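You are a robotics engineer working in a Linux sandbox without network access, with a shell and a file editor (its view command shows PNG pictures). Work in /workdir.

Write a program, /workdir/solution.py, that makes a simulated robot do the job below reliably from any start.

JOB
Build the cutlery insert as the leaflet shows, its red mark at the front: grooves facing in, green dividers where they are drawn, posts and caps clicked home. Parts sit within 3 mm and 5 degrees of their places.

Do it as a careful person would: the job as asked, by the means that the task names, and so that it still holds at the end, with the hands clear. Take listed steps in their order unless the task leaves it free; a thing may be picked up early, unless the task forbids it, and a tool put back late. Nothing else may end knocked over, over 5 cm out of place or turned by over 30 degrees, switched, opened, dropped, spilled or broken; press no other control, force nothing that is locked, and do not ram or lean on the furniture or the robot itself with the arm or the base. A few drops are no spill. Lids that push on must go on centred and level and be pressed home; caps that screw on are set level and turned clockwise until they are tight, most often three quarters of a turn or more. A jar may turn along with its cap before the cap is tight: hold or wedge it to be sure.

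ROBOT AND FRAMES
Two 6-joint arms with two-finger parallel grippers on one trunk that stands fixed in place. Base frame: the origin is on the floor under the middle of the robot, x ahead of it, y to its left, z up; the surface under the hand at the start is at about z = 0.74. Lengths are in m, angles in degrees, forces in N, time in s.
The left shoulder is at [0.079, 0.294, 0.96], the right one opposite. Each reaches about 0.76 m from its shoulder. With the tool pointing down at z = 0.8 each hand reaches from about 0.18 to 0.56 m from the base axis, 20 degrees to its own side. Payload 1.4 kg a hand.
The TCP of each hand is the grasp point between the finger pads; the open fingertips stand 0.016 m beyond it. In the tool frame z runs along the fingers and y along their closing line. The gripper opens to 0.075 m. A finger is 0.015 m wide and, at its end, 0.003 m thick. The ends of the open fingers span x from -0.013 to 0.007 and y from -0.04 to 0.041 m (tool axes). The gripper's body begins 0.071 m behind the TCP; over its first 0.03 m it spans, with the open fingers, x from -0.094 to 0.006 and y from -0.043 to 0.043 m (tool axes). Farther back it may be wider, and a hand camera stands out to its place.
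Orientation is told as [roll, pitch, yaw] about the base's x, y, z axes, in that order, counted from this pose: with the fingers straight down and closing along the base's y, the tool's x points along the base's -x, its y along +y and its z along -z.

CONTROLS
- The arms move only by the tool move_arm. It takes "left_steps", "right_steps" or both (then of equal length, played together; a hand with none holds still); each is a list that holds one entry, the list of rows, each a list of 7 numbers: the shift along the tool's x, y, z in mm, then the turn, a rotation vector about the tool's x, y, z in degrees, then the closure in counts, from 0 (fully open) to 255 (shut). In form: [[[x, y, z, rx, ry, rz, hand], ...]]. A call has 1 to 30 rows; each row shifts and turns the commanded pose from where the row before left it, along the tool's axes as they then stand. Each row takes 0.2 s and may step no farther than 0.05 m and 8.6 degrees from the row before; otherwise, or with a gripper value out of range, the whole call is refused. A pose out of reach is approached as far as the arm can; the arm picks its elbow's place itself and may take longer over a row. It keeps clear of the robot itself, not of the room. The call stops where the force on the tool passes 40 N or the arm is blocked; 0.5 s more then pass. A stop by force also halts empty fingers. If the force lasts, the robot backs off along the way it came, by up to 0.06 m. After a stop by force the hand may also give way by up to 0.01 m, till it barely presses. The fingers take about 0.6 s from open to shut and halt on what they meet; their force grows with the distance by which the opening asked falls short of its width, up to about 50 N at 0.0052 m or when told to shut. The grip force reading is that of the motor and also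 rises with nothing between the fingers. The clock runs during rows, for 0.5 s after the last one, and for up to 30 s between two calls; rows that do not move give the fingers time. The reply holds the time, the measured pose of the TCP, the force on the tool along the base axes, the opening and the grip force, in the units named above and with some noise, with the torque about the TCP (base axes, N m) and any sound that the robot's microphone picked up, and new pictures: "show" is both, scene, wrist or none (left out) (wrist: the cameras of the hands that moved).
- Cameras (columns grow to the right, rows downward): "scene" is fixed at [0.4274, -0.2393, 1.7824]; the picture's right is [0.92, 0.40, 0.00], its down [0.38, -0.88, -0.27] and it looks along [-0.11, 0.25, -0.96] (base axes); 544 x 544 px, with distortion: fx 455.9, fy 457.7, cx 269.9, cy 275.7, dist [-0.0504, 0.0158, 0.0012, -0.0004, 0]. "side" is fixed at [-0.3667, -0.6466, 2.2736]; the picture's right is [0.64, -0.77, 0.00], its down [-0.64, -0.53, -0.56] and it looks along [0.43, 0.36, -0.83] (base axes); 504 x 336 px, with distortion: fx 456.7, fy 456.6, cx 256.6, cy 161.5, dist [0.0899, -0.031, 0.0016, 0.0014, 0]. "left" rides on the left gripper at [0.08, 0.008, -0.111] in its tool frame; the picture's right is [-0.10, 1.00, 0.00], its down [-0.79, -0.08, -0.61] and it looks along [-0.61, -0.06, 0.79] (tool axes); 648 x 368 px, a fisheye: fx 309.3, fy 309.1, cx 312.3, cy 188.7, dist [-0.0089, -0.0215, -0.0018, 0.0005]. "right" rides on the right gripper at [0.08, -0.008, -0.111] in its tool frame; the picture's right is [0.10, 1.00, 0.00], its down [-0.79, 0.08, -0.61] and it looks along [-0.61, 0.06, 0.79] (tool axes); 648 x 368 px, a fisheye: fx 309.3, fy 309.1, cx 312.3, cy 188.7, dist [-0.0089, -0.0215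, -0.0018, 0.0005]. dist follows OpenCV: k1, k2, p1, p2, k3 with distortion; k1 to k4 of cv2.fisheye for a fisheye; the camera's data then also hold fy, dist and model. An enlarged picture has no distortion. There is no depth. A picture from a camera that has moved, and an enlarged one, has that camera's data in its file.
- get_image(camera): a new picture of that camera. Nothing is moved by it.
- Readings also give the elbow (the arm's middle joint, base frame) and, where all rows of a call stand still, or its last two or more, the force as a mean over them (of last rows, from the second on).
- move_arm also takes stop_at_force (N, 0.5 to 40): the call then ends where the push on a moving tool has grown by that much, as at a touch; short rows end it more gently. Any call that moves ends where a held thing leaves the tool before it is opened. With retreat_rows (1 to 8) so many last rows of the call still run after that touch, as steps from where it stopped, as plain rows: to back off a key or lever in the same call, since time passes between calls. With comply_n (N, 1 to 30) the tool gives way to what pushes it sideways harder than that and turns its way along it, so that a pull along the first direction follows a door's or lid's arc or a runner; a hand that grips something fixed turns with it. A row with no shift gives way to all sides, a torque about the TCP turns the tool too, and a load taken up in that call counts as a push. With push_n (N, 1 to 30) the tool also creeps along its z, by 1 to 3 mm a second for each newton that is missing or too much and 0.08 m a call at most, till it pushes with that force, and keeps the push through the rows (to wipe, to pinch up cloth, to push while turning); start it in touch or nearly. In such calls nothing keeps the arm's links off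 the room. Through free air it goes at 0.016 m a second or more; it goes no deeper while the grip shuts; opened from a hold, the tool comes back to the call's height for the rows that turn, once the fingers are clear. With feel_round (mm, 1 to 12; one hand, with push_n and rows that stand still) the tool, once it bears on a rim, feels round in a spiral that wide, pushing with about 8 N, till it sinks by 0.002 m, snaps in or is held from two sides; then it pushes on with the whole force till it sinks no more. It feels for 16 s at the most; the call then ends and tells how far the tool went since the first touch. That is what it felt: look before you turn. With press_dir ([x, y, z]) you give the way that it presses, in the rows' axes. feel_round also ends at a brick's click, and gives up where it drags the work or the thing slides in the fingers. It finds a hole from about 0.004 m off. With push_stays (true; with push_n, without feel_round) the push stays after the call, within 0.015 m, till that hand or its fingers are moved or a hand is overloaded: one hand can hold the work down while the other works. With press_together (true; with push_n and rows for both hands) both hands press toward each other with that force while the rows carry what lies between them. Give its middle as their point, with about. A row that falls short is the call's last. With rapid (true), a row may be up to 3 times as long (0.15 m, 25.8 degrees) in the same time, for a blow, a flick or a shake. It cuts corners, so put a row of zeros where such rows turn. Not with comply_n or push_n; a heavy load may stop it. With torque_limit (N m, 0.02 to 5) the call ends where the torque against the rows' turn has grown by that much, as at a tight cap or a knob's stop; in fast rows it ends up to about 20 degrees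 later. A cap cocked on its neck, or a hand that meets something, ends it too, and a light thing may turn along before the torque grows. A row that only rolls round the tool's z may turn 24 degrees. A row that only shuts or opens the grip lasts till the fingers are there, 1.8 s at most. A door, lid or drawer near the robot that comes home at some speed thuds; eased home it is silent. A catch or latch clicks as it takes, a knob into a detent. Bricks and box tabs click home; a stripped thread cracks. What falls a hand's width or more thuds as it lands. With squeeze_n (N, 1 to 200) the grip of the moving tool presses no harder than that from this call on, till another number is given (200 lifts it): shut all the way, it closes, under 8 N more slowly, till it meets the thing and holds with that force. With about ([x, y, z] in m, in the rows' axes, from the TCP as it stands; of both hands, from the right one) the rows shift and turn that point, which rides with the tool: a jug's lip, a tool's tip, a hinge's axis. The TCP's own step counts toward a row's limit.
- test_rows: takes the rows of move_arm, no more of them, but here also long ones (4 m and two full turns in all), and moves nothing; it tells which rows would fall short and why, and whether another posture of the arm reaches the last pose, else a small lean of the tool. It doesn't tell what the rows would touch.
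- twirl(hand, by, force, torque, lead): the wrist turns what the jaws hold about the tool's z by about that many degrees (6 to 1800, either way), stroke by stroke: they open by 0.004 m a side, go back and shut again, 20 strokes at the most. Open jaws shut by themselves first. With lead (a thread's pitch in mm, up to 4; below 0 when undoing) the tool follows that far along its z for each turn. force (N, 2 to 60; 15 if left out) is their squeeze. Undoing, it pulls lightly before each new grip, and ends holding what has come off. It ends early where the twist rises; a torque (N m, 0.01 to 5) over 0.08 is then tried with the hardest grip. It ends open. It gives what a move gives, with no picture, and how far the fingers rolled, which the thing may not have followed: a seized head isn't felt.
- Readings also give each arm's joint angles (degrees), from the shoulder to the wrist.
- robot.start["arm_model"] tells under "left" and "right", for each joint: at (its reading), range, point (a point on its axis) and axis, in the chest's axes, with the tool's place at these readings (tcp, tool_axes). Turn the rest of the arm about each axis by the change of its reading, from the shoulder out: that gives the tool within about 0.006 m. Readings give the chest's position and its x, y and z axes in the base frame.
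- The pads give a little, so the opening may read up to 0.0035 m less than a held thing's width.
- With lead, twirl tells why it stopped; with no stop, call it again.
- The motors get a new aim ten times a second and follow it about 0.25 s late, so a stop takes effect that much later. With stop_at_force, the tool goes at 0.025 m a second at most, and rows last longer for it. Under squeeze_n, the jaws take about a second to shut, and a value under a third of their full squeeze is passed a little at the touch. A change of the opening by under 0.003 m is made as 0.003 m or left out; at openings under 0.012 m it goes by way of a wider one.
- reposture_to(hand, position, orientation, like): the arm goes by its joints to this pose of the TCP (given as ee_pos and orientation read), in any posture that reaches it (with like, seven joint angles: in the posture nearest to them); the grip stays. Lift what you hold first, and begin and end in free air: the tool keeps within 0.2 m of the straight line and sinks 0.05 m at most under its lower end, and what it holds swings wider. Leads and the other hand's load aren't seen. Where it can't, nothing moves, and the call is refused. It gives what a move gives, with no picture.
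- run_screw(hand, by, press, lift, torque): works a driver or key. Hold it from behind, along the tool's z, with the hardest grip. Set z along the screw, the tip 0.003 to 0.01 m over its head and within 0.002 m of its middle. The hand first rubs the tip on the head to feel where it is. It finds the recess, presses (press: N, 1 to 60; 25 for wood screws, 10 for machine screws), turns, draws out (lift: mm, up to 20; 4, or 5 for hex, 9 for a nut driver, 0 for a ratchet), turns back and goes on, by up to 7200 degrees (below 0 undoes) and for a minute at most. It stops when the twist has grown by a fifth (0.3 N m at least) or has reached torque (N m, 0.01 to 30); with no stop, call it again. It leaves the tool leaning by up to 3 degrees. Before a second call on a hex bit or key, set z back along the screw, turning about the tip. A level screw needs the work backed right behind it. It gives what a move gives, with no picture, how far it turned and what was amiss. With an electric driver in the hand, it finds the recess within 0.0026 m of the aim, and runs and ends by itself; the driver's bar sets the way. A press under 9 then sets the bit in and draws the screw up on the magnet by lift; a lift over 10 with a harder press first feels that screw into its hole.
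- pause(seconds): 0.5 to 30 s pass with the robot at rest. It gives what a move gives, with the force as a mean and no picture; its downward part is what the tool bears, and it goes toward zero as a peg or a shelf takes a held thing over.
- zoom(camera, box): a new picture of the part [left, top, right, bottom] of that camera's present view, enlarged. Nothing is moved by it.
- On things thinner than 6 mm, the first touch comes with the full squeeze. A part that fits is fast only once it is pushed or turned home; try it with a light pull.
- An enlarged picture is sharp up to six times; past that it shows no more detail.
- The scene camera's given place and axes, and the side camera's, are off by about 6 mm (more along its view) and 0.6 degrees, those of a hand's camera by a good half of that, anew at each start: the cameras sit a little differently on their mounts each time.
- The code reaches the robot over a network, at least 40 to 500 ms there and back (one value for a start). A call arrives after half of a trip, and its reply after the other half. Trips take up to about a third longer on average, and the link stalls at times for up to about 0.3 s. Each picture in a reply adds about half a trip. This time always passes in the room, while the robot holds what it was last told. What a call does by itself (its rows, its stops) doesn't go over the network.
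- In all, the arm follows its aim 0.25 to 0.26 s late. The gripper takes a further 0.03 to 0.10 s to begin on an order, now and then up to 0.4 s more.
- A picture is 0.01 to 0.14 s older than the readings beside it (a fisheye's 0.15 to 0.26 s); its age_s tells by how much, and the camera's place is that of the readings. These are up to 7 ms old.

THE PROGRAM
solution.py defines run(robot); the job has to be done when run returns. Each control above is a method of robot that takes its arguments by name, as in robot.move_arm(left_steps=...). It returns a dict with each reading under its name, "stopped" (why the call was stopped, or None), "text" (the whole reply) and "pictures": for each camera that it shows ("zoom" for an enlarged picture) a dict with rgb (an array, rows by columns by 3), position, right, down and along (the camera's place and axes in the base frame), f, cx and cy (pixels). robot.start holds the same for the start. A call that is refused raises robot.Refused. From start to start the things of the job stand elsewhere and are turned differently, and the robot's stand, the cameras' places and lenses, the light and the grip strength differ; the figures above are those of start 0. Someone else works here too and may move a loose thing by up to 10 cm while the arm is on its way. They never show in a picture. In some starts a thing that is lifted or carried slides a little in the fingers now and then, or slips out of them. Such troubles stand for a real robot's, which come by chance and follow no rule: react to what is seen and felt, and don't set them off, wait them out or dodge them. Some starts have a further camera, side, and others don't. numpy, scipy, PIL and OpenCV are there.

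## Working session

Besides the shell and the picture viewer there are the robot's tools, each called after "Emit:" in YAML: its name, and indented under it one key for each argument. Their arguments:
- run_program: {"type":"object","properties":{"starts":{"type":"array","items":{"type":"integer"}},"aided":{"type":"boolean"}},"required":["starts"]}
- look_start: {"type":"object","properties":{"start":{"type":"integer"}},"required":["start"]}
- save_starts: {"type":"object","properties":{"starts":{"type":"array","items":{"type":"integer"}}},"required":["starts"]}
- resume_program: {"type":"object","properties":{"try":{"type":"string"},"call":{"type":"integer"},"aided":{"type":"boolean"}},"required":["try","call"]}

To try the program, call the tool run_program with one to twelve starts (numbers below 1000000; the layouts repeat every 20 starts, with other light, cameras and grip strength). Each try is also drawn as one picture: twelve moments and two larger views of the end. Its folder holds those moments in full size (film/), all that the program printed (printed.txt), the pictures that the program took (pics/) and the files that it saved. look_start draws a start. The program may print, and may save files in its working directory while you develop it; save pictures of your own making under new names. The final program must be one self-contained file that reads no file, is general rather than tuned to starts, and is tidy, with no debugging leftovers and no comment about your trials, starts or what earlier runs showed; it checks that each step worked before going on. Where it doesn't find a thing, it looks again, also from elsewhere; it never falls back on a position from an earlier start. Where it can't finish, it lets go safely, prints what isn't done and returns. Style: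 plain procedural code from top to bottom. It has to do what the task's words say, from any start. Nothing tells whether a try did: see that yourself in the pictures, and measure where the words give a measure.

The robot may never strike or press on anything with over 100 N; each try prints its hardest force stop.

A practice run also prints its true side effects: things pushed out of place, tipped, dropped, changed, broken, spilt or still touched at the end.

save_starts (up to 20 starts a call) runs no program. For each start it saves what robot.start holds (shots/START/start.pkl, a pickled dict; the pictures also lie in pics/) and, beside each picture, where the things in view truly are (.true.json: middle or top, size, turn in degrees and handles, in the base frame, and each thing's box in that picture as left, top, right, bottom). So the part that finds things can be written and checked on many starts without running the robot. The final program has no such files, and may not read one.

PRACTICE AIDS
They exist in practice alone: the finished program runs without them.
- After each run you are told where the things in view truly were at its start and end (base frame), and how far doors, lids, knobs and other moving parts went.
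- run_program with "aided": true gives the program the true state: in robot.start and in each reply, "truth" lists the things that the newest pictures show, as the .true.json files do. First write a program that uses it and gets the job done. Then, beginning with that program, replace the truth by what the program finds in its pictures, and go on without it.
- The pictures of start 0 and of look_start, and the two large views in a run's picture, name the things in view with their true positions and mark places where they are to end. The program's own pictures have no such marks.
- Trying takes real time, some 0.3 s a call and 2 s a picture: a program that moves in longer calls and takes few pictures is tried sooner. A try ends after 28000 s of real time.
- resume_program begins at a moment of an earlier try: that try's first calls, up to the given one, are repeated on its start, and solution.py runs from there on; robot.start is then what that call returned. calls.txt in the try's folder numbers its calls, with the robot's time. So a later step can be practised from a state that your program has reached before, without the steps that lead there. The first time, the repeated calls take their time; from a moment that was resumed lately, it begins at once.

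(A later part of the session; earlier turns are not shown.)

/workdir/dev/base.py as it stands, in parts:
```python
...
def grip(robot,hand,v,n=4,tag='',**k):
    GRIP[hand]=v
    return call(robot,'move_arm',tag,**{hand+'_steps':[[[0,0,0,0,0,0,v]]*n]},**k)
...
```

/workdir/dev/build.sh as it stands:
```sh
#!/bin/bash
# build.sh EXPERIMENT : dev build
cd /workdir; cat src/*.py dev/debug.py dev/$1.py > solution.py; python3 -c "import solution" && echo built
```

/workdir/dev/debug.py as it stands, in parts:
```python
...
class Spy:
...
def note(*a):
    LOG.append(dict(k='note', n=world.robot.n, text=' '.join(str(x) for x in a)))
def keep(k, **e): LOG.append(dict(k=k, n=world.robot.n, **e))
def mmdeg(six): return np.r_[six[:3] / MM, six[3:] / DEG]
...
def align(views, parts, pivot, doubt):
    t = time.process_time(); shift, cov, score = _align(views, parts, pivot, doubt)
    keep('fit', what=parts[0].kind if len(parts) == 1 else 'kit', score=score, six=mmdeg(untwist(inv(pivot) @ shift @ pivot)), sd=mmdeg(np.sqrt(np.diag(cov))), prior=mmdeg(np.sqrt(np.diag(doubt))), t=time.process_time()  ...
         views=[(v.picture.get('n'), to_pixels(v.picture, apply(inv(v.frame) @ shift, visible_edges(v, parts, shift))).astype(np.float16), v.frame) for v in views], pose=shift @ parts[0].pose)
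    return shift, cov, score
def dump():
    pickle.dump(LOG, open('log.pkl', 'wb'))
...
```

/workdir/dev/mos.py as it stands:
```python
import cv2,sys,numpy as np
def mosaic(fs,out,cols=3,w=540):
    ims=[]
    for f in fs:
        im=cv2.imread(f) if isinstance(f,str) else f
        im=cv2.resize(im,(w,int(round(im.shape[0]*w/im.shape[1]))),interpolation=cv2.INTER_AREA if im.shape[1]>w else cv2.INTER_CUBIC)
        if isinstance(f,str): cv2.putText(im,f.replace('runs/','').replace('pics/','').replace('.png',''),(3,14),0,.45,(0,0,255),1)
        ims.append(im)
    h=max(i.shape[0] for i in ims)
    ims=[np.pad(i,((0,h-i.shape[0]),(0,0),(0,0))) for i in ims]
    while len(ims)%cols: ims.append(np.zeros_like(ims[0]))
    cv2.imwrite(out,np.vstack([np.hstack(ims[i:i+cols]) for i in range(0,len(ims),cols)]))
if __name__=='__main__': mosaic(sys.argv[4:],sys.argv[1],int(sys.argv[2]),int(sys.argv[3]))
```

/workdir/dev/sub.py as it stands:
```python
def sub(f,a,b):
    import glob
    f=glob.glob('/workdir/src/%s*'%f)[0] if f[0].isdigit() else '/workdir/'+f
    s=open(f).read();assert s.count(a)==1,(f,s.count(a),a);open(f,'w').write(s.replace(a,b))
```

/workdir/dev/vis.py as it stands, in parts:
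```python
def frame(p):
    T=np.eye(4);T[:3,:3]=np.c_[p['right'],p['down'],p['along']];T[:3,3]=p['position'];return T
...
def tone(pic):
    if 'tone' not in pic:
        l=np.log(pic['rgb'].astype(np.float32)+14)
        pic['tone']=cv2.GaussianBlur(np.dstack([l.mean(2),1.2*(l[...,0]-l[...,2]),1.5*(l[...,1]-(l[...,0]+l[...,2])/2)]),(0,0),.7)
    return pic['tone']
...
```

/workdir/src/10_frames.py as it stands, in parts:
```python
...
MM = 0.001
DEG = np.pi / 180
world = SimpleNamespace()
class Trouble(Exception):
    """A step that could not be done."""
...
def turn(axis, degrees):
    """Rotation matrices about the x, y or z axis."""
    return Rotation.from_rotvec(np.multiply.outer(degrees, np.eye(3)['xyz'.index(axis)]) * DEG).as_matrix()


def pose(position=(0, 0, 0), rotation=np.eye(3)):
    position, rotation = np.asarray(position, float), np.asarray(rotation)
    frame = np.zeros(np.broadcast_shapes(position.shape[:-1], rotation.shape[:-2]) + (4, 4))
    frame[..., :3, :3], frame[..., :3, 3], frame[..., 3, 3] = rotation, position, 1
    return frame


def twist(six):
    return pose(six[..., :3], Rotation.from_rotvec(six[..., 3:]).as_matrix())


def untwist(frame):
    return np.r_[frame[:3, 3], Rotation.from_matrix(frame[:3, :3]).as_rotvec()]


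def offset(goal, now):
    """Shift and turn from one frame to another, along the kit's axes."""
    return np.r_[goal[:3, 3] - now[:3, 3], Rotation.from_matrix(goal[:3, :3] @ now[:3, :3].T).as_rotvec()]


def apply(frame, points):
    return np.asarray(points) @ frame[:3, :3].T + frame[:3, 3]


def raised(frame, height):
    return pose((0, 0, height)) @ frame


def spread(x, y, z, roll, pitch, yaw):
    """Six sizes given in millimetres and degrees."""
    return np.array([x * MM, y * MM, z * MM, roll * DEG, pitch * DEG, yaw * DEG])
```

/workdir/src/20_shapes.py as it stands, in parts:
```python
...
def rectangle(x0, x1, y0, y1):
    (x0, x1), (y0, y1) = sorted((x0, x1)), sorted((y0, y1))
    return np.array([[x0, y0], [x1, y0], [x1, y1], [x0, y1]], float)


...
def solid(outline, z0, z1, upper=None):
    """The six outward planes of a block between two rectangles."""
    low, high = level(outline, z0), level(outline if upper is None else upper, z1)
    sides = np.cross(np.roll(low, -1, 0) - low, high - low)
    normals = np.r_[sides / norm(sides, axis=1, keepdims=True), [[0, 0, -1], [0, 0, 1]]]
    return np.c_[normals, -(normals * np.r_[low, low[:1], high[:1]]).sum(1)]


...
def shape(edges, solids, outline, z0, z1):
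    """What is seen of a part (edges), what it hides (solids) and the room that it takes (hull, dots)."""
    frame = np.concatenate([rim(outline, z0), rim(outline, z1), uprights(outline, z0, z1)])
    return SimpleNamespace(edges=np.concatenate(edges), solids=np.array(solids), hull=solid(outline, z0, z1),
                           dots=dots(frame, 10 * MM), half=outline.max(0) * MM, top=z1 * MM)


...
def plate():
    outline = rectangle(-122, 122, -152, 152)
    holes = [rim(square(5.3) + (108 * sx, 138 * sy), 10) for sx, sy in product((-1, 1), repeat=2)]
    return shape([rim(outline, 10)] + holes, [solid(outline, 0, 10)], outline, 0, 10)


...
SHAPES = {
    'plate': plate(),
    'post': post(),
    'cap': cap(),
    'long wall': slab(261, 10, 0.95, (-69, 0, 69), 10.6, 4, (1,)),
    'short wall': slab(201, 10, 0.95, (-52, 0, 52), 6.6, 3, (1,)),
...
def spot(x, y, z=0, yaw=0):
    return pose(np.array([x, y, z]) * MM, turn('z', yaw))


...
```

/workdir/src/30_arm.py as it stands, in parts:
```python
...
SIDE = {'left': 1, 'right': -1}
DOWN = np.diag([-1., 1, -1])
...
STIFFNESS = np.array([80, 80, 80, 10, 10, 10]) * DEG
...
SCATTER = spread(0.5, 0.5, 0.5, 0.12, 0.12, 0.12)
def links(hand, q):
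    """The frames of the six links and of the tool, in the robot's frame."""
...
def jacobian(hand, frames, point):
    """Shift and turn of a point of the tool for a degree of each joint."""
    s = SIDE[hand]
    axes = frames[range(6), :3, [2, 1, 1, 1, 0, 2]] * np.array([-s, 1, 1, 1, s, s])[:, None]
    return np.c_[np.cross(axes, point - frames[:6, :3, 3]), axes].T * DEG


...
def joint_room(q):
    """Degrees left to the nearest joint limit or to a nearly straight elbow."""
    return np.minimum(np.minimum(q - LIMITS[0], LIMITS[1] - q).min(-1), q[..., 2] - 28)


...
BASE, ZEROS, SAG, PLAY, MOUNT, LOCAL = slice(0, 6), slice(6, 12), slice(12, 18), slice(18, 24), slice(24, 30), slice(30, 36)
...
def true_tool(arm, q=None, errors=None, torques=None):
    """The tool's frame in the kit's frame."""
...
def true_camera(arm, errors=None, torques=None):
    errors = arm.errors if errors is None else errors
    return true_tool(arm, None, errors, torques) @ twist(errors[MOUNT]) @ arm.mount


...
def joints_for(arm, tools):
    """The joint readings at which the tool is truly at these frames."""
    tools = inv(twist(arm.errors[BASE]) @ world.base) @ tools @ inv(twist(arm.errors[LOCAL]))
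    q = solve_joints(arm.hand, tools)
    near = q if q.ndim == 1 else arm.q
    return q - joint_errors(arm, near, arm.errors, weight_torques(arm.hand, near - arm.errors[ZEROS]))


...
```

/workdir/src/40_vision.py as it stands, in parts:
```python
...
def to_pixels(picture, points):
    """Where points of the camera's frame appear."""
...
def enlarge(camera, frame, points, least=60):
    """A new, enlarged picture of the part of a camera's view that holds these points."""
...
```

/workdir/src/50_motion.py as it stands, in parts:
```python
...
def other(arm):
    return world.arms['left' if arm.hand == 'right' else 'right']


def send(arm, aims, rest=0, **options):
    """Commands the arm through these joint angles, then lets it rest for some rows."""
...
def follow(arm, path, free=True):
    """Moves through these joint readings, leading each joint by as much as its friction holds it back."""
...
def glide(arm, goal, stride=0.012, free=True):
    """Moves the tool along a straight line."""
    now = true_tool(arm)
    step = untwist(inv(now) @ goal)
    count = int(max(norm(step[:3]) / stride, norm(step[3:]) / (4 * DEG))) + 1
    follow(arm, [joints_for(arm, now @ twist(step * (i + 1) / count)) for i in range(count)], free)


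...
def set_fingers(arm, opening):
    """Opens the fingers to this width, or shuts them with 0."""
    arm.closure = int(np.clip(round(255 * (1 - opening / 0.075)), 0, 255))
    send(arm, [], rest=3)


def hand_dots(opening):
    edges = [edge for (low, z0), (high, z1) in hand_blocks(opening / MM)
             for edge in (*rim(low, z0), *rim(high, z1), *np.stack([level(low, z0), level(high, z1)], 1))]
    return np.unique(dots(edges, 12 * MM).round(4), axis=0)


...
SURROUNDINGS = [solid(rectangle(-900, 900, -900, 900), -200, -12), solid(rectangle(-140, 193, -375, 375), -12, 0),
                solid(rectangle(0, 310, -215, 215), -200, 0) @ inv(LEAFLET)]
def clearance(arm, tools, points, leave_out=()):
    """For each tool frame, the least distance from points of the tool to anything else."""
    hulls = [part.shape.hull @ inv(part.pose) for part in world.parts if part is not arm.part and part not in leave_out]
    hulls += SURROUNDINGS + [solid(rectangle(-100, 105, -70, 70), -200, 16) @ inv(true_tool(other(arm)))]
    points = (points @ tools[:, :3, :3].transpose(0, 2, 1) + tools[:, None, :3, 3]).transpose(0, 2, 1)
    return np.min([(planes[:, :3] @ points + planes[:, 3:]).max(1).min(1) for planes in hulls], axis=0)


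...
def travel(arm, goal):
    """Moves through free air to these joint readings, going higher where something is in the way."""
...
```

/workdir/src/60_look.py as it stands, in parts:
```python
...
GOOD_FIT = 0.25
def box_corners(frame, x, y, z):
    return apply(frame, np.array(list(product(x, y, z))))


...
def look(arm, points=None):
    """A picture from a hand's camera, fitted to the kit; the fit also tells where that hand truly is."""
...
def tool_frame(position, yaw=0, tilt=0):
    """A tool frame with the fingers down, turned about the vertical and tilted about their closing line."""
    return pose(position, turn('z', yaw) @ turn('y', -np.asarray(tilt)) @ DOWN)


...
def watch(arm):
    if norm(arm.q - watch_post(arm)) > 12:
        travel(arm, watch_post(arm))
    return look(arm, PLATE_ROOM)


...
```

View /workdir/v/a.png

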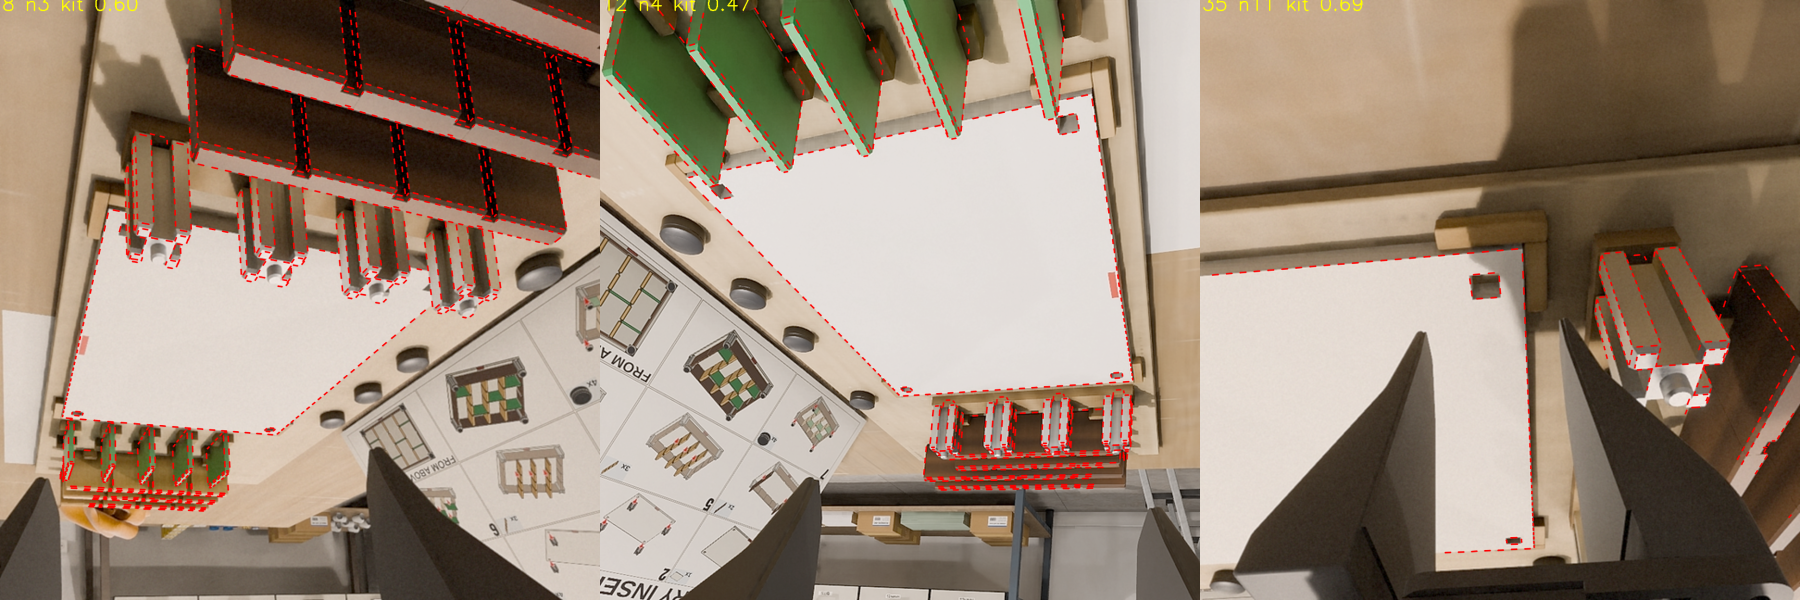

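View /workdir/v/b.png

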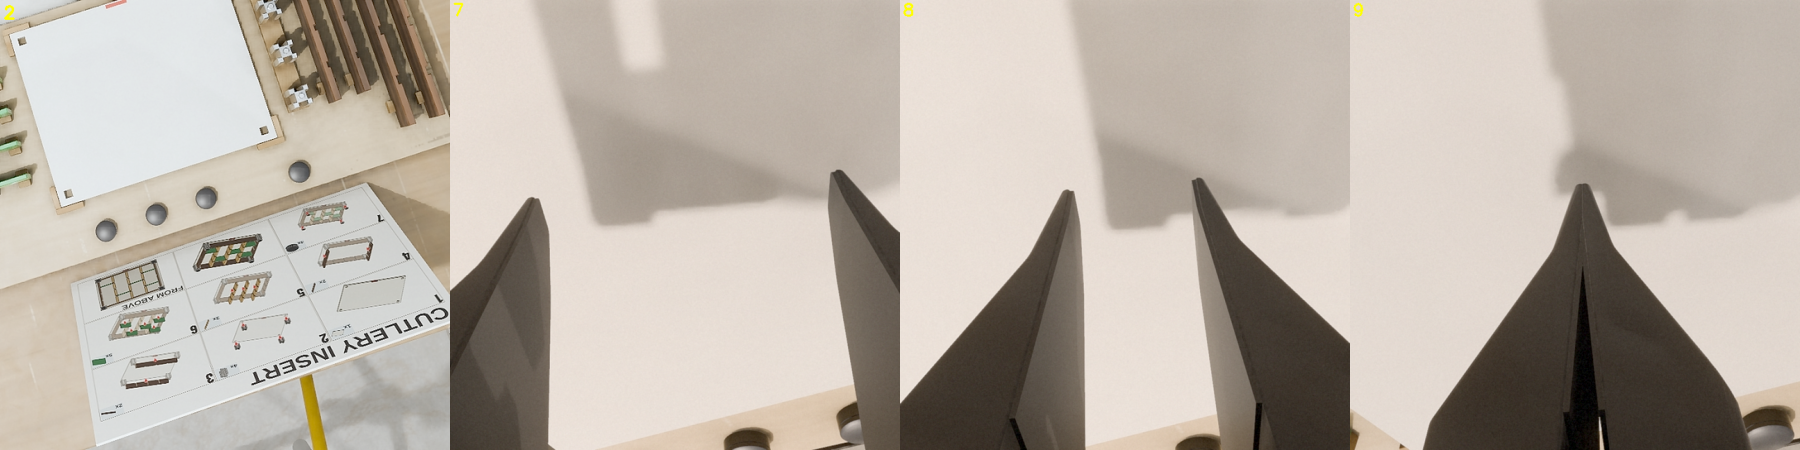

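```bash
cd /workdir
python3 - <<'E'
import sys;sys.path.insert(0,'dev')
from sub import sub
sub('50','''def nudge(arm, point, error, tolerance, free=True):
    """One small correction, made with those joints that promise the least scatter."""
    frames = links(arm.hand, arm.q)
    into_kit = true_tool(arm)[:3, :3] @ frames[6, :3, :3].T
    slopes = np.kron(np.eye(2), into_kit) @ jacobian(arm.hand, frames, apply(frames[6], point)) / tolerance[:, None]
    noise = inv(jacobian(arm.hand, frames, frames[6, :3, 3])) * SCATTER
    noise = np.c_[noise, np.diag([0.06, 0.1, 0.1, 0.1, 0.06, 0.06])]
    options = []
    for used in list(product((0, 1), repeat=6))[1:]:
        part = slopes * used
        change = np.linalg.solve(part.T @ part + 0.3 * np.eye(6), part.T @ (error / tolerance))
        options.append((norm(part @ change - error / tolerance) ** 2 + norm(part @ noise) ** 2, change))
    follow(arm, [arm.q + min(options, key=lambda option: option[0])[1]], free)


def steer(arm, goal, held, tolerance, tries=10):
    """Brings a frame that rides on the tool to its goal. Tells whether it is within the tolerance."""
    for attempt in range(tries + 1):
        error = offset(goal, true_tool(arm) @ held)
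        keep('steer', e=mmdeg(error), lead=arm.lead[1] - arm.lead[0])
        if (abs(error) < tolerance).all():
            return True
        if attempt < tries:
            nudge(arm, held[:3, 3], error, tolerance)
    return False
''','''def point_slopes(arm, point):
    """Shift and turn of a point of the tool along the kit's axes, for a degree of each joint."""
    frames = links(arm.hand, arm.q)
    into_kit = true_tool(arm)[:3, :3] @ frames[6, :3, :3].T
    return np.kron(np.eye(2), into_kit) @ jacobian(arm.hand, frames, apply(frames[6], point))


def nudge(arm, point, error, weights):
    """One small correction, made with those joints that promise the least scatter."""
    slopes, error = weights @ point_slopes(arm, point), weights @ error
    noise = np.c_[inv(point_slopes(arm, np.zeros(3))) * SCATTER, np.diag([0.06, 0.1, 0.1, 0.1, 0.06, 0.06])]
    options = []
    for used in list(product((0, 1), repeat=6))[1:]:
        some = slopes * used
        change = np.linalg.solve(some.T @ some + 0.5 * np.eye(6), some.T @ error)
        options.append((((some @ change - error) ** 4).sum() + 0.25 * norm(some @ noise) ** 2, change))
    follow(arm, [arm.q + min(options, key=lambda option: option[0])[1]])


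def steer(arm, goal, held, weights, tries=12):
    """Brings a frame that rides on the tool to its goal, until no weighted error is over one."""
    for attempt in range(tries):
        error = offset(goal, true_tool(arm) @ held)
        keep('steer', e=weights @ error, lead=arm.lead[1] - arm.lead[0])
        if abs(weights @ error).max() < 1 + 0.05 * attempt:
            break
        nudge(arm, held[:3, 3], error, weights)
    return attempt == 0
''')
sub('60','''def start_up(robot):''','''def measure_fingertips(arm):
    """Corrects the camera's place on the hand from a picture of the open fingertips over the white plate."""
    travel(arm, joints_for(arm, tool_frame((-0.04, 0.02 * SIDE[arm.hand], 0.07), -25 * SIDE[arm.hand], 5)))
    tips = np.array([[5.5, side * (arm.opening / MM / 2 + 1.2), 15.5] for side in (-1, 1)]) * MM
    view = enlarge(arm.hand, arm.mount, box_corners(np.eye(4), (-0.03, 0.025), (-0.055, 0.055), (0, 0.02)))
    light, rays = view.tone[..., 0], []
    for tip in apply(inv(arm.mount), tips):
        (column, row), reach = to_pixels(view.picture, tip), int(11 * MM * view.picture['f'] / tip[2])
        left, top = max(int(column) - reach, 0), max(int(row) - reach, 0)
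        window = light[top:top + 3 * reach, left:left + 2 * reach]
        rows, columns = np.nonzero(window < (np.percentile(window[-reach:], 10) + np.percentile(window[:4], 10)) / 2)
        apex = rows < rows.min() + reach / 9
        rays.append([(left + columns[apex].mean() - view.picture['cx']) / view.picture['f'],
                     (top + rows[apex].mean() - view.picture['cy']) / view.picture['f'], 1])
    rays = np.array(rays) @ arm.mount[:3, :3].T
    rays /= norm(rays[:, [0, 2]], axis=1, keepdims=True)
    middle = rays.mean(0) * (tips[1, 1] - tips[0, 1]) / (rays[1, 1] - rays[0, 1])
    correction = tips.mean(0) - middle - arm.mount[:3, 3]
    note('tips', arm.hand, correction / MM, world.robot.z)
    if norm(correction) < 15 * MM:
        arm.mount = pose(correction) @ arm.mount
        arm.errors[MOUNT][:3] = 0
        arm.doubt[MOUNT, :] = arm.doubt[:, MOUNT] = 0
        arm.doubt[MOUNT, MOUNT] = np.diag(spread(0.5, 0.5, 0.5, 0.4, 0.4, 0.4) ** 2)
        arm.doubt[LOCAL, LOCAL] += np.diag(spread(3, 3, 3, 0.3, 0.3, 0.3) ** 2)


def start_up(robot):''')
E
cat > src/70_plan.py <<'E'
# ---------------------------------------------------------------- choosing a hand and a grip

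def place_for(frame, entry, turns=(0,), final=True, leans=(0,)):
    """Where a part is to go: it meets its slot or hole this much higher, and may be turned by any of the turns."""
    return SimpleNamespace(frame=frame, entry=entry * MM, turns=turns, final=final, leans=leans)


def grip_choices(kind):
    """Rows of turn, offset along the part, tilt, height on the part, depth in the fingers and width held."""
    if kind == 'post':
        return list(product((0, 90, 180, 270), (0,), range(0, 56, 5), (30,), (6,), (26,)))
    if kind == 'cap':
        return list(product(range(0, 360, 15), (0,), range(0, 46, 5), (7.5,), (11.5,), (28,)))
    half_length, half_thickness = SHAPES[kind].half / MM
    offsets = [at for at in (0, -12, 12, -34, 34, -68, 68, -98, 98) if abs(at) < half_length - 18]
    choices = list(product((0, 180), offsets, range(-20, 41, 5), (38,), (8,), (2 * half_thickness,)))
    if kind == 'green divider':
        choices += product((90, 270), (0,), range(0, 46, 5), (42,), (10,), (2 * half_length,))
    return choices


def opening_for(width):
    return min(width + 22 * MM, 0.075)


def leaned(frame, lean):
    """A frame tipped toward the robot about its own origin."""
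    return pose(frame[:3, 3], turn('y', -lean) @ frame[:3, :3])


def strain(arm, tools):
    """How awkward these tool frames are for the arm: nothing, more, or endless where they are out of reach."""
    q = joints_for(arm, tools)
    room = joint_room(q)
    return np.where(room > 0, (np.maximum(62 - q[..., 2], 0) / 12) ** 2 + np.maximum(6 - room, 0) / 3, np.inf)


def best_carry(part, start, place):
    """The easiest way for one hand to take the part from a pose to a place, or None."""
    yaw, along, tilt, height, depth, width = np.array(grip_choices(part.kind), float).T
    grips = tool_frame(np.c_[along, 0 * along, height] * MM, yaw, tilt) @ pose(np.c_[2 + 0 * depth, 0 * depth, -depth] * MM)
    options = []
    for arm, angle, lean in product(world.arms.values(), place.turns, place.leans):
        end = place.frame @ pose(rotation=turn('z', angle))
        mouth = leaned(raised(end, place.entry), lean)
        cost = (np.maximum(strain(arm, start @ grips), strain(arm, raised(start, 0.03) @ grips))
                + 1.5 * np.maximum(strain(arm, raised(mouth, 0.015) @ grips), strain(arm, (mouth if lean else end) @ grips))
                + (along / 50) ** 2 + ((tilt - 10) / 25) ** 2 + (1.5 + lean / 8) * (lean > 0) + 1.5 * (width > 50))
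        options += [SimpleNamespace(cost=cost[i], arm=arm, grip=grips[i], width=width[i] * MM, end=end, mouth=mouth,
                                    lean=lean, place=place) for i in np.argsort(cost)[:60] if cost[i] < np.inf]
    for carry in sorted(options, key=lambda option: option.cost)[:200]:
        points = hand_dots(opening_for(carry.width))
        own = (part.shape.hull[:, :3] @ apply(carry.grip, points).T + part.shape.hull[:, 3:]).max(0).min()
        lowest = carry.mouth if carry.lean else raised(carry.end, 0.02 * (carry.width > 0.05))
        room = clearance(carry.arm, np.array([start, lowest]) @ carry.grip, points[points[:, 2] < 0], [part], False).min()
        if min(own, room) > 4 * MM:
            return carry
    return None


E
python3 - <<'E'
import sys;sys.path.insert(0,'dev')
from sub import sub
sub('50','''def clearance(arm, tools, points, leave_out=()):''','''def clearance(arm, tools, points, leave_out=(), other_hand=True):''')
sub('50','''    hulls += SURROUNDINGS + [solid(rectangle(-100, 105, -70, 70), -200, 16) @ inv(true_tool(other(arm)))]''','''    hulls += SURROUNDINGS + [solid(rectangle(-100, 105, -70, 70), -200, 16) @ inv(true_tool(other(arm)))] * other_hand''')
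sub('50','''part is not arm.part and part not in leave_out]''','''all(part is not p for p in (arm.part, *leave_out))]''')
E
cat > src/80_handle.py <<'E'
# ---------------------------------------------------------------- taking and placing a part

def part_room(part, frame, margin):
    x, y = part.shape.half + margin
    return box_corners(frame, (-x, x), (-y, y), (-margin, part.shape.top + margin))


def fit_part(part, views, pivot, doubts):
    """Corrects a part's pose from the views, trying ever wider doubts. Tells whether the part was found."""
    for doubt in doubts:
        shift, _, score = align(views, [part], pivot, np.diag(doubt ** 2))
        if score > GOOD_FIT:
            part.pose = shift @ part.pose
            return True
    return False


def check_hold(arm):
    """Measures with both hands' cameras how the part lies in the fingers."""
    part = arm.part
    views = [look(other(arm), np.r_[part_room(part, part.pose, 0.03), part_room(part, raised(part.pose, -0.05), 0.05)]), look(arm)]
    if not fit_part(part, views, true_tool(arm), (spread(1.2, 0.7, 1.2, 1, 1.5, 1), spread(5, 1.5, 5, 3, 8, 3))):
        raise Trouble(f'the {part.kind} is not to be seen in the fingers')
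    arm.held = inv(true_tool(arm)) @ part.pose


def take(part, carry):
    arm = carry.arm
    watch(other(arm))
    set_fingers(arm, opening_for(carry.width))
    height = part.shape.top - carry.grip[2, 3] + 0.03
    travel(arm, joints_for(arm, raised(part.pose @ carry.grip, height)))
    fit_part(part, [look(arm)], part.pose, [spread(1, 1, 0.3, 1, 1, 1.5)])
    glide(arm, part.pose @ carry.grip)
    look(arm)
    steer(arm, part.pose @ carry.grip, np.eye(4), np.diag(1 / spread(1, 1, 1.5, 1.5, 1.5, 1.5)))
    set_fingers(arm, 0)
    note('gripped', arm.opening / MM, mmdeg(untwist(inv(part.pose @ carry.grip) @ true_tool(arm))))
    if abs(arm.opening - carry.width + 1.5 * MM) > 3.5 * MM:
        raise Trouble(f'the fingers missed the {part.kind}')
    error = untwist(inv(true_tool(arm)) @ part.pose @ carry.grip)
    arm.part, arm.held = part, twist(error * (1, 0, 1, 0, 1, 0)) @ inv(carry.grip)
    glide(arm, raised(true_tool(arm), 0.028), 0.006)


def land(arm, mouth, depth):
    """Lines the held part up over the mouth and lowers it by the shoulder alone. Tells how deep it went in."""
    half = arm.part.shape.half[0]
    down = point_slopes(arm, arm.held[:3, 3])[:3, 1]
    shear = np.eye(6)
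    shear[:2, 2] = -down[:2] / down[2]
    axes = np.kron(np.eye(2), turn('z', -np.arctan2(mouth[1, 0], mouth[0, 0]) / DEG))
    weights = np.diag(1 / spread(0.55, 0.55, 1.8, 1.2, min(1.2, 0.07 / half), min(1.2, 0.035 / half))) @ axes @ shear
    hover = pose(down / down[2] * 4 * MM) @ mouth
    for _ in range(4):
        if steer(arm, hover, arm.held, weights):
            break
        look(arm)
    note('hover', axes @ shear @ mmdeg(offset(mouth, arm.part.pose)))
    for extra in (0, 0.003):
        follow(arm, [arm.q + np.eye(6)[1] * (mouth[2, 3] - depth - extra - arm.part.pose[2, 3]) / down[2]], False)
        reached = mouth[2, 3] - apply(arm.part.pose, [(-half, 0, 0), (half, 0, 0)])[:, 2].max()
        note('landed', round(reached / MM, 1), mmdeg(offset(mouth, arm.part.pose)), world.reply[arm.hand + '_contact_force'])
        if reached > 0.55 * depth:
            break
    return reached


def press(arm, point, forces):
    """Pushes down with a point of the tool, harder and harder, until something clicks."""
    start = arm.q
    give = point_slopes(arm, point)[2] / DEG / STIFFNESS
    clicked = False
    for force in forces:
        send(arm, [start - give * force], rest=2)
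        clicked = 'click' in world.reply['text']
        note('press', force, world.reply[arm.hand + '_contact_force'], arm.part and mmdeg(untwist(arm.part.pose)))
        if clicked:
            break
    send(arm, [start - give * force * 0.5, arm.q])
    return clicked


def let_go(arm, width):
    part, arm.part = arm.part, None
    set_fingers(arm, opening_for(width))
    tool = true_tool(arm)
    glide(arm, raised(tool, part.pose[2, 3] + part.shape.top + 0.03 - tool[2, 3]))


E
cat > dev/x2.py <<'E'
def run(robot):
    try:
        start_up(Spy(robot))
        for arm in world.arms.values():
            watch(arm); measure_fingertips(arm); watch(arm)
        posts = [p for p in world.parts if p.kind == 'post']
        for part, (x, y) in zip(posts, ((-108, -138), (108, 138), (-108, 138))):
            place = place_for(spot(x, y, 10), 10, (0, 90, 180, 270))
            carry = best_carry(part, part.pose, place); arm = carry.arm
            note('carry', arm.hand, carry.cost, mmdeg(untwist(carry.grip @ pose(rotation=DOWN))))
            take(part, carry)
            check_hold(arm)
            travel(arm, joints_for(arm, raised(carry.mouth, .025) @ inv(arm.held)))
            check_hold(arm)
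            enlarge(other(arm).hand, true_camera(other(arm)), part_room(part, raised(part.pose, -.02), .01), 30); note('zoom', world.robot.z)
            for i in range(3):
                glide(arm, raised(carry.mouth, .005) @ inv(arm.held))
                check_hold(arm)
                if land(arm, carry.mouth, .006) > .003: break
            enlarge(other(arm).hand, true_camera(other(arm)), part_room(part, raised(part.pose, -.01), .01), 30); note('zoom', world.robot.z)
            press(arm, arm.held[:3, 3], (2, 4, 7, 10, 14, 18, 22, 26, 30))
            let_go(arm, carry.width); part.pose = carry.end
            views = [look(other(arm), part_room(part, part.pose, .05)), look(arm)]
            fit_part(part, views, part.pose, [spread(1, 1, 2, 2, 2, 2)])
    finally:
        dump()
E
dev/build.sh x2
```

```text
built
```

Emit:
run_program:
  starts: [1]
  aided: true

```text
start 1: the program ran to its end; ended at 240 s after 163 calls; force stops 0; side effects: none; picture: runs/011_start1/film.png
truly, at the start (base frame, m): long dark wall middle [0.47, 0.362, 0.777], turned 0.0 degrees; short dark wall middle [0.44, 0.28, 0.777], turned 0.0 degrees; long dark wall middle [0.47, 0.321, 0.777], turned 0.0 degrees; short dark wall middle [0.44, 0.239, 0.777], turned 0.0 degrees; pale long divider middle [0.44, -0.28, 0.777], turned 0.0 degrees; pale long divider middle [0.44, -0.321, 0.777], turned 0.0 degrees; pale long divider middle [0.44, -0.362, 0.777], turned 0.0 degrees; green cross divider middle [0.33, -0.212, 0.777], turned -90.0 degrees; green cross divider middle [0.375, -0.212, 0.777], turned -90.0 degrees; green cross divider middle [0.42, -0.212, 0.777], turned -90.0 degrees; green cross divider middle [0.465, -0.212, 0.777], turned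 -90.0 degrees; green cross divider middle [0.51, -0.212, 0.777], turned -90.0 degrees; slotted corner post middle [0.335, 0.192, 0.786], turned -90.0 degrees; black post cap middle [0.616, 0.126, 0.758], turned 135.0 degrees; slotted corner post middle [0.397, 0.192, 0.786], turned -90.0 degrees; black post cap middle [0.61, 0.035, 0.758], turned -90.0 degrees
truly, at the end (base frame, m): long dark wall middle [0.47, 0.362, 0.777], turned 0.0 degrees; short dark wall middle [0.44, 0.28, 0.777], turned 0.0 degrees; long dark wall middle [0.47, 0.321, 0.777], turned 0.0 degrees; short dark wall middle [0.44, 0.239, 0.777], turned 0.0 degrees; pale long divider middle [0.44, -0.28, 0.777], turned 0.0 degrees; pale long divider middle [0.44, -0.321, 0.777], turned 0.0 degrees; pale long divider middle [0.44, -0.362, 0.777], turned 0.0 degrees; green cross divider middle [0.33, -0.212, 0.777], turned -90.0 degrees; green cross divider middle [0.375, -0.212, 0.777], turned -90.0 degrees; green cross divider middle [0.42, -0.212, 0.777], turned -90.0 degrees; green cross divider middle [0.465, -0.212, 0.777], turned -90.0 degrees; green cross divider middle [0.51, -0.212, 0.777], turned -90.0 degrees; slotted corner post middle [0.332, -0.137, 0.786], turned -90.0 degrees; black post cap middle [0.616, 0.126, 0.758], turned 135.0 degrees; slotted corner post middle [0.547, 0.139, 0.786], turned -89.0 degrees; black post cap middle [0.61, 0.035, 0.758], turned -90.0 degrees
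```

```bash
cd /workdir && python3 dev/show.py 11_1 0 90 | cut -c1-150
```

```text
n3 [2] kit 0.53 [-27.89  -2.14  -1.67  -0.03   0.34   0.51] sd [0.27 0.15 0.81 0.15 0.24 0.05] [(1, 810)]
n3 [3] kit 0.56 [-0.1   0.   -0.03 -0.01  0.17  0.  ] sd [0.28 0.15 0.81 0.16 0.26 0.05] [(1, 807)]
n3 travel left room 170 wanted 20 0 0
n5 [6] kit 0.64 [15.19  2.59  9.18  1.33 -0.78 -0.75] sd [0.26 0.24 0.13 0.02 0.02 0.05] [(2, 1011)]
n5 travel left room 42 wanted 20 0 0
n7 tips left [ 5.52 -2.8  -2.4 ] 3
n7 travel left room 43 wanted 20 0 0
n9 [12] kit 0.63 [-3.33 -2.39 -5.36  0.02  0.02  0.02] sd [0.25 0.22 0.12 0.02 0.02 0.04] [(4, 1038)]
n9 travel right room 182 wanted 20 0 0
n11 [15] kit 0.59 [-10.59   1.88  11.73  -0.15   0.33   1.68] sd [0.26 0.3  0.13 0.03 0.02 0.05] [(5, 932)]
n11 travel right room 43 wanted 20 0 0
n13 tips right [1.91 4.08 2.25] 6
n13 travel right room 44 wanted 20 0 0
n15 [21] kit 0.58 [ 4.01 -2.79  0.1  -0.   -0.06  0.03] sd [0.25 0.31 0.13 0.03 0.02 0.05] [(7, 900)]
n15 carry left 0.32967033796233935 [  0.     3.93  34.95 -15.69 -15.69 -89.  ]
n16 [23] kit 0.61 [ 0.11 -0.15  0.03 -0.01 -0.   -0.04] sd [0.22 0.27 0.12 0.03 0.02 0.04] [(8, 894)]
n17 travel left room 13 wanted 11 0 0
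n19 [27] kit 0.61 [-3.05 -0.83  3.08 -0.13  0.71  0.37] sd [0.19 0.16 0.12 0.05 0.04 0.06] [(9, 626)]
n19 [28] post 0.69 [ 0.15  0.6  -0.02  0.15 -0.12  0.23] sd [0.17 0.36 0.27 0.38 0.23 0.44] [(9, 109)]
n21 [30] kit 0.67 [0.38 0.2  0.52 0.03 0.04 0.21] sd [0.12 0.11 0.08 0.05 0.05 0.06] [(10, 535)]
n23 gripped 25.3 [-1.63  0.81 -0.7   0.02 -0.51 -0.03]
n25 [37] kit 0.57 [ 0.2  -0.09 -0.12 -0.03 -0.03  0.05] sd [0.39 0.38 0.29 0.03 0.03 0.05] [(11, 462)]
n26 [38] kit 0.65 [-0.57 -0.03  0.24 -0.17 -0.09 -0.04] sd [0.15 0.14 0.12 0.05 0.04 0.06] [(12, 444)]
n26 [39] post 0.62 [-1.17  0.11  0.14  1.32  0.46  0.87] sd [0.18 0.06 0.17 0.17 0.36 0.25] [(11, 77), (12, 103)]
n26 travel left room 22 wanted 20 0.06 0
n28 [42] kit 0.75 [-0.14 -0.05 -0.23  0.01  0.02  0.  ] sd [0.3  0.35 0.25 0.04 0.04 0.06] [(13, 209)]
n29 [43] kit 0.64 [ 3.01  7.84 -4.04 -0.89  0.53  0.56] sd [0.29 0.33 0.34 0.08 0.08 0.07] [(14, 317)]
n29 [44] post 0.65 [ 0.2   0.21 -0.46 -0.37 -0.77 -0.65] sd [0.12 0.04 0.09 0.13 0.3  0.19] [(13, 115), (14, 104)]
n30 zoom 15
n32 [47] kit 0.75 [-0.21 -0.1   0.02 -0.04  0.02 -0.  ] sd [0.32 0.35 0.27 0.05 0.05 0.07] [(16, 203)]
n33 [48] kit 0.69 [-0.11 -0.14  0.23 -0.04 -0.06 -0.11] sd [0.26 0.29 0.27 0.07 0.07 0.06] [(17, 291)]
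n33 [49] post 0.69 [ 0.09 -0.02 -0.13 -0.05 -0.15 -0.04] sd [0.11 0.04 0.08 0.12 0.26 0.2 ] [(16, 96), (17, 106)]
n40 [63] kit 0.69 [-0.28 -0.28  0.34 -0.   -0.03 -0.07] sd [0.25 0.28 0.26 0.07 0.07 0.06] [(18, 285)]
n44 [71] kit 0.68 [ 0.07  0.15  0.1  -0.07 -0.02  0.03] sd [0.25 0.27 0.26 0.07 0.07 0.06] [(19, 280)]
n44 hover [-0.49 -0.12 -2.89 -0.15  0.07  0.18]
n45 landed 2.7 [ 0.34 -0.7   2.79 -0.62 -0.31  0.22] [0.1, 0.4, 1.5]
n46 landed 7.4 [ 0.84 -1.44  7.57 -0.94 -0.54  0.23] [-1.2, 3.2, 0.1]
n47 zoom 20
n48 press 2 [-0.9, 0.0, 0.4] [-109.03 -136.65   12.4     0.9     0.55   -0.24]
n49 press 4 [-1.0, 1.1, 3.3] [-109.09 -136.16   10.98    1.04    0.6    -0.24]
n50 press 7 [1.2, -1.0, 5.7] [-109.21 -136.18   10.28    1.06    0.62   -0.24]
n51 press 10 [-0.2, -0.4, 10.3] [-109.15 -135.72    9.82    1.14    0.59   -0.24]
n52 press 14 [0.1, -0.1, 11.6] [-109.63 -134.87    9.09    1.33    0.68   -0.29]
n53 press 18 [-1.2, 0.6, 15.7] [-110.34 -134.09    8.01    1.52    0.85   -0.23]
n54 move_arm None ['heard: snap']
n54 press 22 [-1.8, 2.1, 20.7] [-110.66 -132.74    6.18    1.92    0.97   -0.26]
n55 press 26 [-1.8, 2.2, 23.8] [-111.9  -130.69    4.28    2.28    1.19   -0.27]
n56 press 30 [-1.4, 0.7, 26.5] [-113.18 -128.38   -0.63    2.84    1.55   -0.33]
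n60 [100] kit 0.66 [-0.3   0.92 -0.53  0.02  0.09  0.06] sd [0.32 0.38 0.29 0.06 0.04 0.06] [(21, 351)]
n61 [101] kit 0.66 [-0.6   0.24 -0.91 -0.   -0.04  0.06] sd [0.22 0.27 0.25 0.07 0.06 0.06] [(22, 427)]
n61 [102] post 0.70 [-0.14  0.2   0.15  0.01 -0.   -0.33] sd [0.09 0.27 0.1  0.3  0.14 0.2 ] [(21, 141), (22, 92)]
n61 carry left 1.2477009975427344 [  0.     5.08  33.77 -27.41 -27.41 -86.94]
n62 [104] kit 0.69 [-0.04 -0.21  0.17  0.01 -0.02  0.01] sd [0.28 0.3  0.2  0.05 0.04 0.04] [(23, 582)]
n63 travel left room 9 wanted 8 0 0
n65 [108] kit 0.68 [-0.27 -0.83  0.22 -0.09 -0.05 -0.07] sd [0.11 0.09 0.08 0.02 0.03 0.04] [(24, 741)]
n65 [109] post 0.74 [ 0.08  0.48 -0.12 -0.23 -0.07  0.13] sd [0.25 0.62 0.25 0.57 0.31 0.5 ] [(24, 92)]
n67 [111] kit 0.66 [-0.25 -0.65  0.61  0.01 -0.03 -0.06] sd [0.06 0.04 0.05 0.02 0.03 0.03] [(25, 715)]
n69 gripped 25.3 [-0.21 -0.16 -1.03 -0.2   0.07 -0.06]
n71 [118] kit 0.54 [ 0.46  0.22  0.64  0.04 -0.06 -0.01] sd [0.32 0.34 0.24 0.02 0.02 0.03] [(26, 652)]
n72 [119] kit 0.71 [-0.4   0.78 -0.12  0.07 -0.01 -0.03] sd [0.08 0.07 0.06 0.02 0.03 0.03] [(27, 627)]
n72 [120] post 0.57 [-0.25  0.24  0.32 -0.12  0.93  0.38] sd [0.2  0.07 0.19 0.23 0.38 0.23] [(26, 80), (27, 86)]
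n72 travel left room 24 wanted 20 0.06 0.06
n74 [123] kit 0.54 [ 0.16 -0.15  0.14 -0.02  0.   -0.03] sd [0.43 0.37 0.34 0.03 0.03 0.04] [(28, 421)]
n75 [124] kit 0.68 [-0.99 -3.19  0.01 -0.14 -0.1  -0.18] sd [0.11 0.12 0.16 0.03 0.03 0.06] [(29, 397)]
n75 [125] post 0.64 [-0.07  0.14  0.04  0.05 -0.43 -0.19] sd [0.19 0.08 0.19 0.28 0.38 0.29] [(28, 67), (29, 83)]
n76 zoom 30
n78 [128] kit 0.54 [ 0.24 -0.07  0.18  0.02 -0.03 -0.02] sd [0.46 0.4  0.37 0.03 0.04 0.04] [(31, 399)]
n79 [129] kit 0.67 [-0.42 -0.61  1.25  0.09 -0.05 -0.18] sd [0.08 0.09 0.09 0.03 0.03 0.06] [(32, 438)]
n79 [130] post 0.66 [-0.33 -0.08  0.38 -0.16  0.58  0.1 ] sd [0.19 0.08 0.19 0.27 0.38 0.28] [(31, 65), (32, 88)]
n84 [140] kit 0.61 [ 0.81  1.46 -0.35 -0.07  0.06  0.11] sd [0.07 0.08 0.1  0.03 0.03 0.06] [(33, 423)]
n90 [152] kit 0.66 [-0.82 -0.33 -0.26  0.04  0.07 -0.06] sd [0.08 0.08 0.09 0.03 0.03 0.06] [(34, 415)]
n90 hover [-0.43  0.36 -3.52  0.06  0.41 -0.36]
```

```bash
cd /workdir && python3 dev/show.py 11_1 91 170 -k note,call| cut -c1-150;  python3 dev/show.py 11_1 -z 15 20 30 w600; cp v/a.png v/b.png; python3 dev/show.py 11_1 -p 44 125 w450
```

```text
n91 landed 1.0 [-0.49  0.31  0.98 -0.02 -0.06 -0.36] [2.2, 0.0, 0.1]
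n92 landed 1.4 [-0.37  0.3   1.45 -0.02 -0.09 -0.39] [-0.1, -0.7, 3.2]
n99 hover [-0.01 -0.24 -3.11 -0.63 -0.18 -0.58]
n100 landed 1.7 [ 0.2  -0.32  1.83 -0.77 -0.65 -0.62] [3.1, 0.5, 0.8]
n101 landed 2.2 [ 0.46 -0.23  2.39 -0.76 -0.73 -0.62] [1.3, 1.0, 2.3]
n108 hover [ 0.26  0.22 -4.45 -0.42  0.22 -0.03]
n109 landed 1.3 [ 0.76  0.01  1.41 -0.56 -0.44 -0.13] [-0.6, 0.0, 0.9]
n110 landed 1.7 [ 1.11  0.04  1.8  -0.53 -0.5  -0.05] [-4.4, 1.5, 2.1]
n111 zoom 41
n112 press 2 [-1.1, 1.0, 1.4] [107.01 138.27  18.5    0.57   0.47   0.08]
n113 press 4 [3.1, -0.4, 5.1] [106.75 138.25  18.21   0.63   0.53   0.13]
n114 press 7 [0.7, 0.1, 7.3] [106.64 138.84  17.45   0.81   0.52   0.07]
n115 press 10 [-3.9, -0.4, 8.2] [105.9  139.66  16.51   0.96   0.53   0.03]
n116 press 14 [-1.4, -0.5, 12.4] [105.62 140.09  15.67   1.1    0.76   0.07]
n117 press 18 [2.0, 1.4, 17.2] [105.31 140.36  15.04   1.19   0.8    0.06]
n118 press 22 [0.5, 0.0, 22.3] [103.6  140.54  13.34   1.25   1.17   0.11]
n119 move_arm None ['heard: snap']
n119 press 26 [3.6, -1.6, 20.9] [102.07 143.92   2.01   2.3    1.37  -0.04]
n120 press 30 [1.4, -2.1, 25.7] [101.72 144.37   1.05   2.45   1.47  -0.05]
n125 carry left 0.0 [ -3.01   0.    35.56   0.   -10.     0.  ]
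n127 travel left room 13 wanted 11 0 0.03
n134 gripped 25.3 [-0.76  0.06 -1.04 -0.26 -0.02 -0.06]
n137 travel left room 21 wanted 20 0 0
n141 zoom 51
n146 hover [-0.11 -0.2  -3.18 -0.35  0.18  0.04]
n147 landed 2.9 [ 0.15 -0.17  3.08 -0.77 -0.67  0.06] [-1.9, -0.5, 0.9]
n148 landed 7.5 [-0.1  -0.19  7.7  -0.96 -0.96 -0.01] [-0.9, 1.0, 0.0]
n149 zoom 55
n150 press 2 [0.4, -1.5, 0.9] [-107.73  138.21   12.4     0.94    0.89    0.05]
n151 press 4 [0.8, -0.8, 2.8] [-107.82  138.12   12.02    0.91    0.88    0.02]
n152 press 7 [0.8, -0.4, 6.3] [-108.03  138.39   11.78    0.95    0.92    0.06]
n153 press 10 [-0.5, 0.0, 9.4] [-108.2   138.4    11.39    0.94    0.93    0.07]
n154 press 14 [0.8, -0.1, 10.8] [-108.43  138.45   10.85    0.96    0.97    0.06]
n155 press 18 [0.8, -0.6, 15.0] [-108.63  138.63   10.39    0.99    1.01    0.16]
n156 press 22 [1.0, -1.3, 19.7] [-108.6   138.85   10.17    1.      1.      0.17]
n157 move_arm None ['heard: snap']
n157 press 26 [0.6, 0.1, 23.1] [-110.16  139.09    8.7     0.96    1.22    0.13]
n158 press 30 [-0.1, 1.0, 26.5] [-111.28  139.85    7.59    1.08    1.42    0.07]
```

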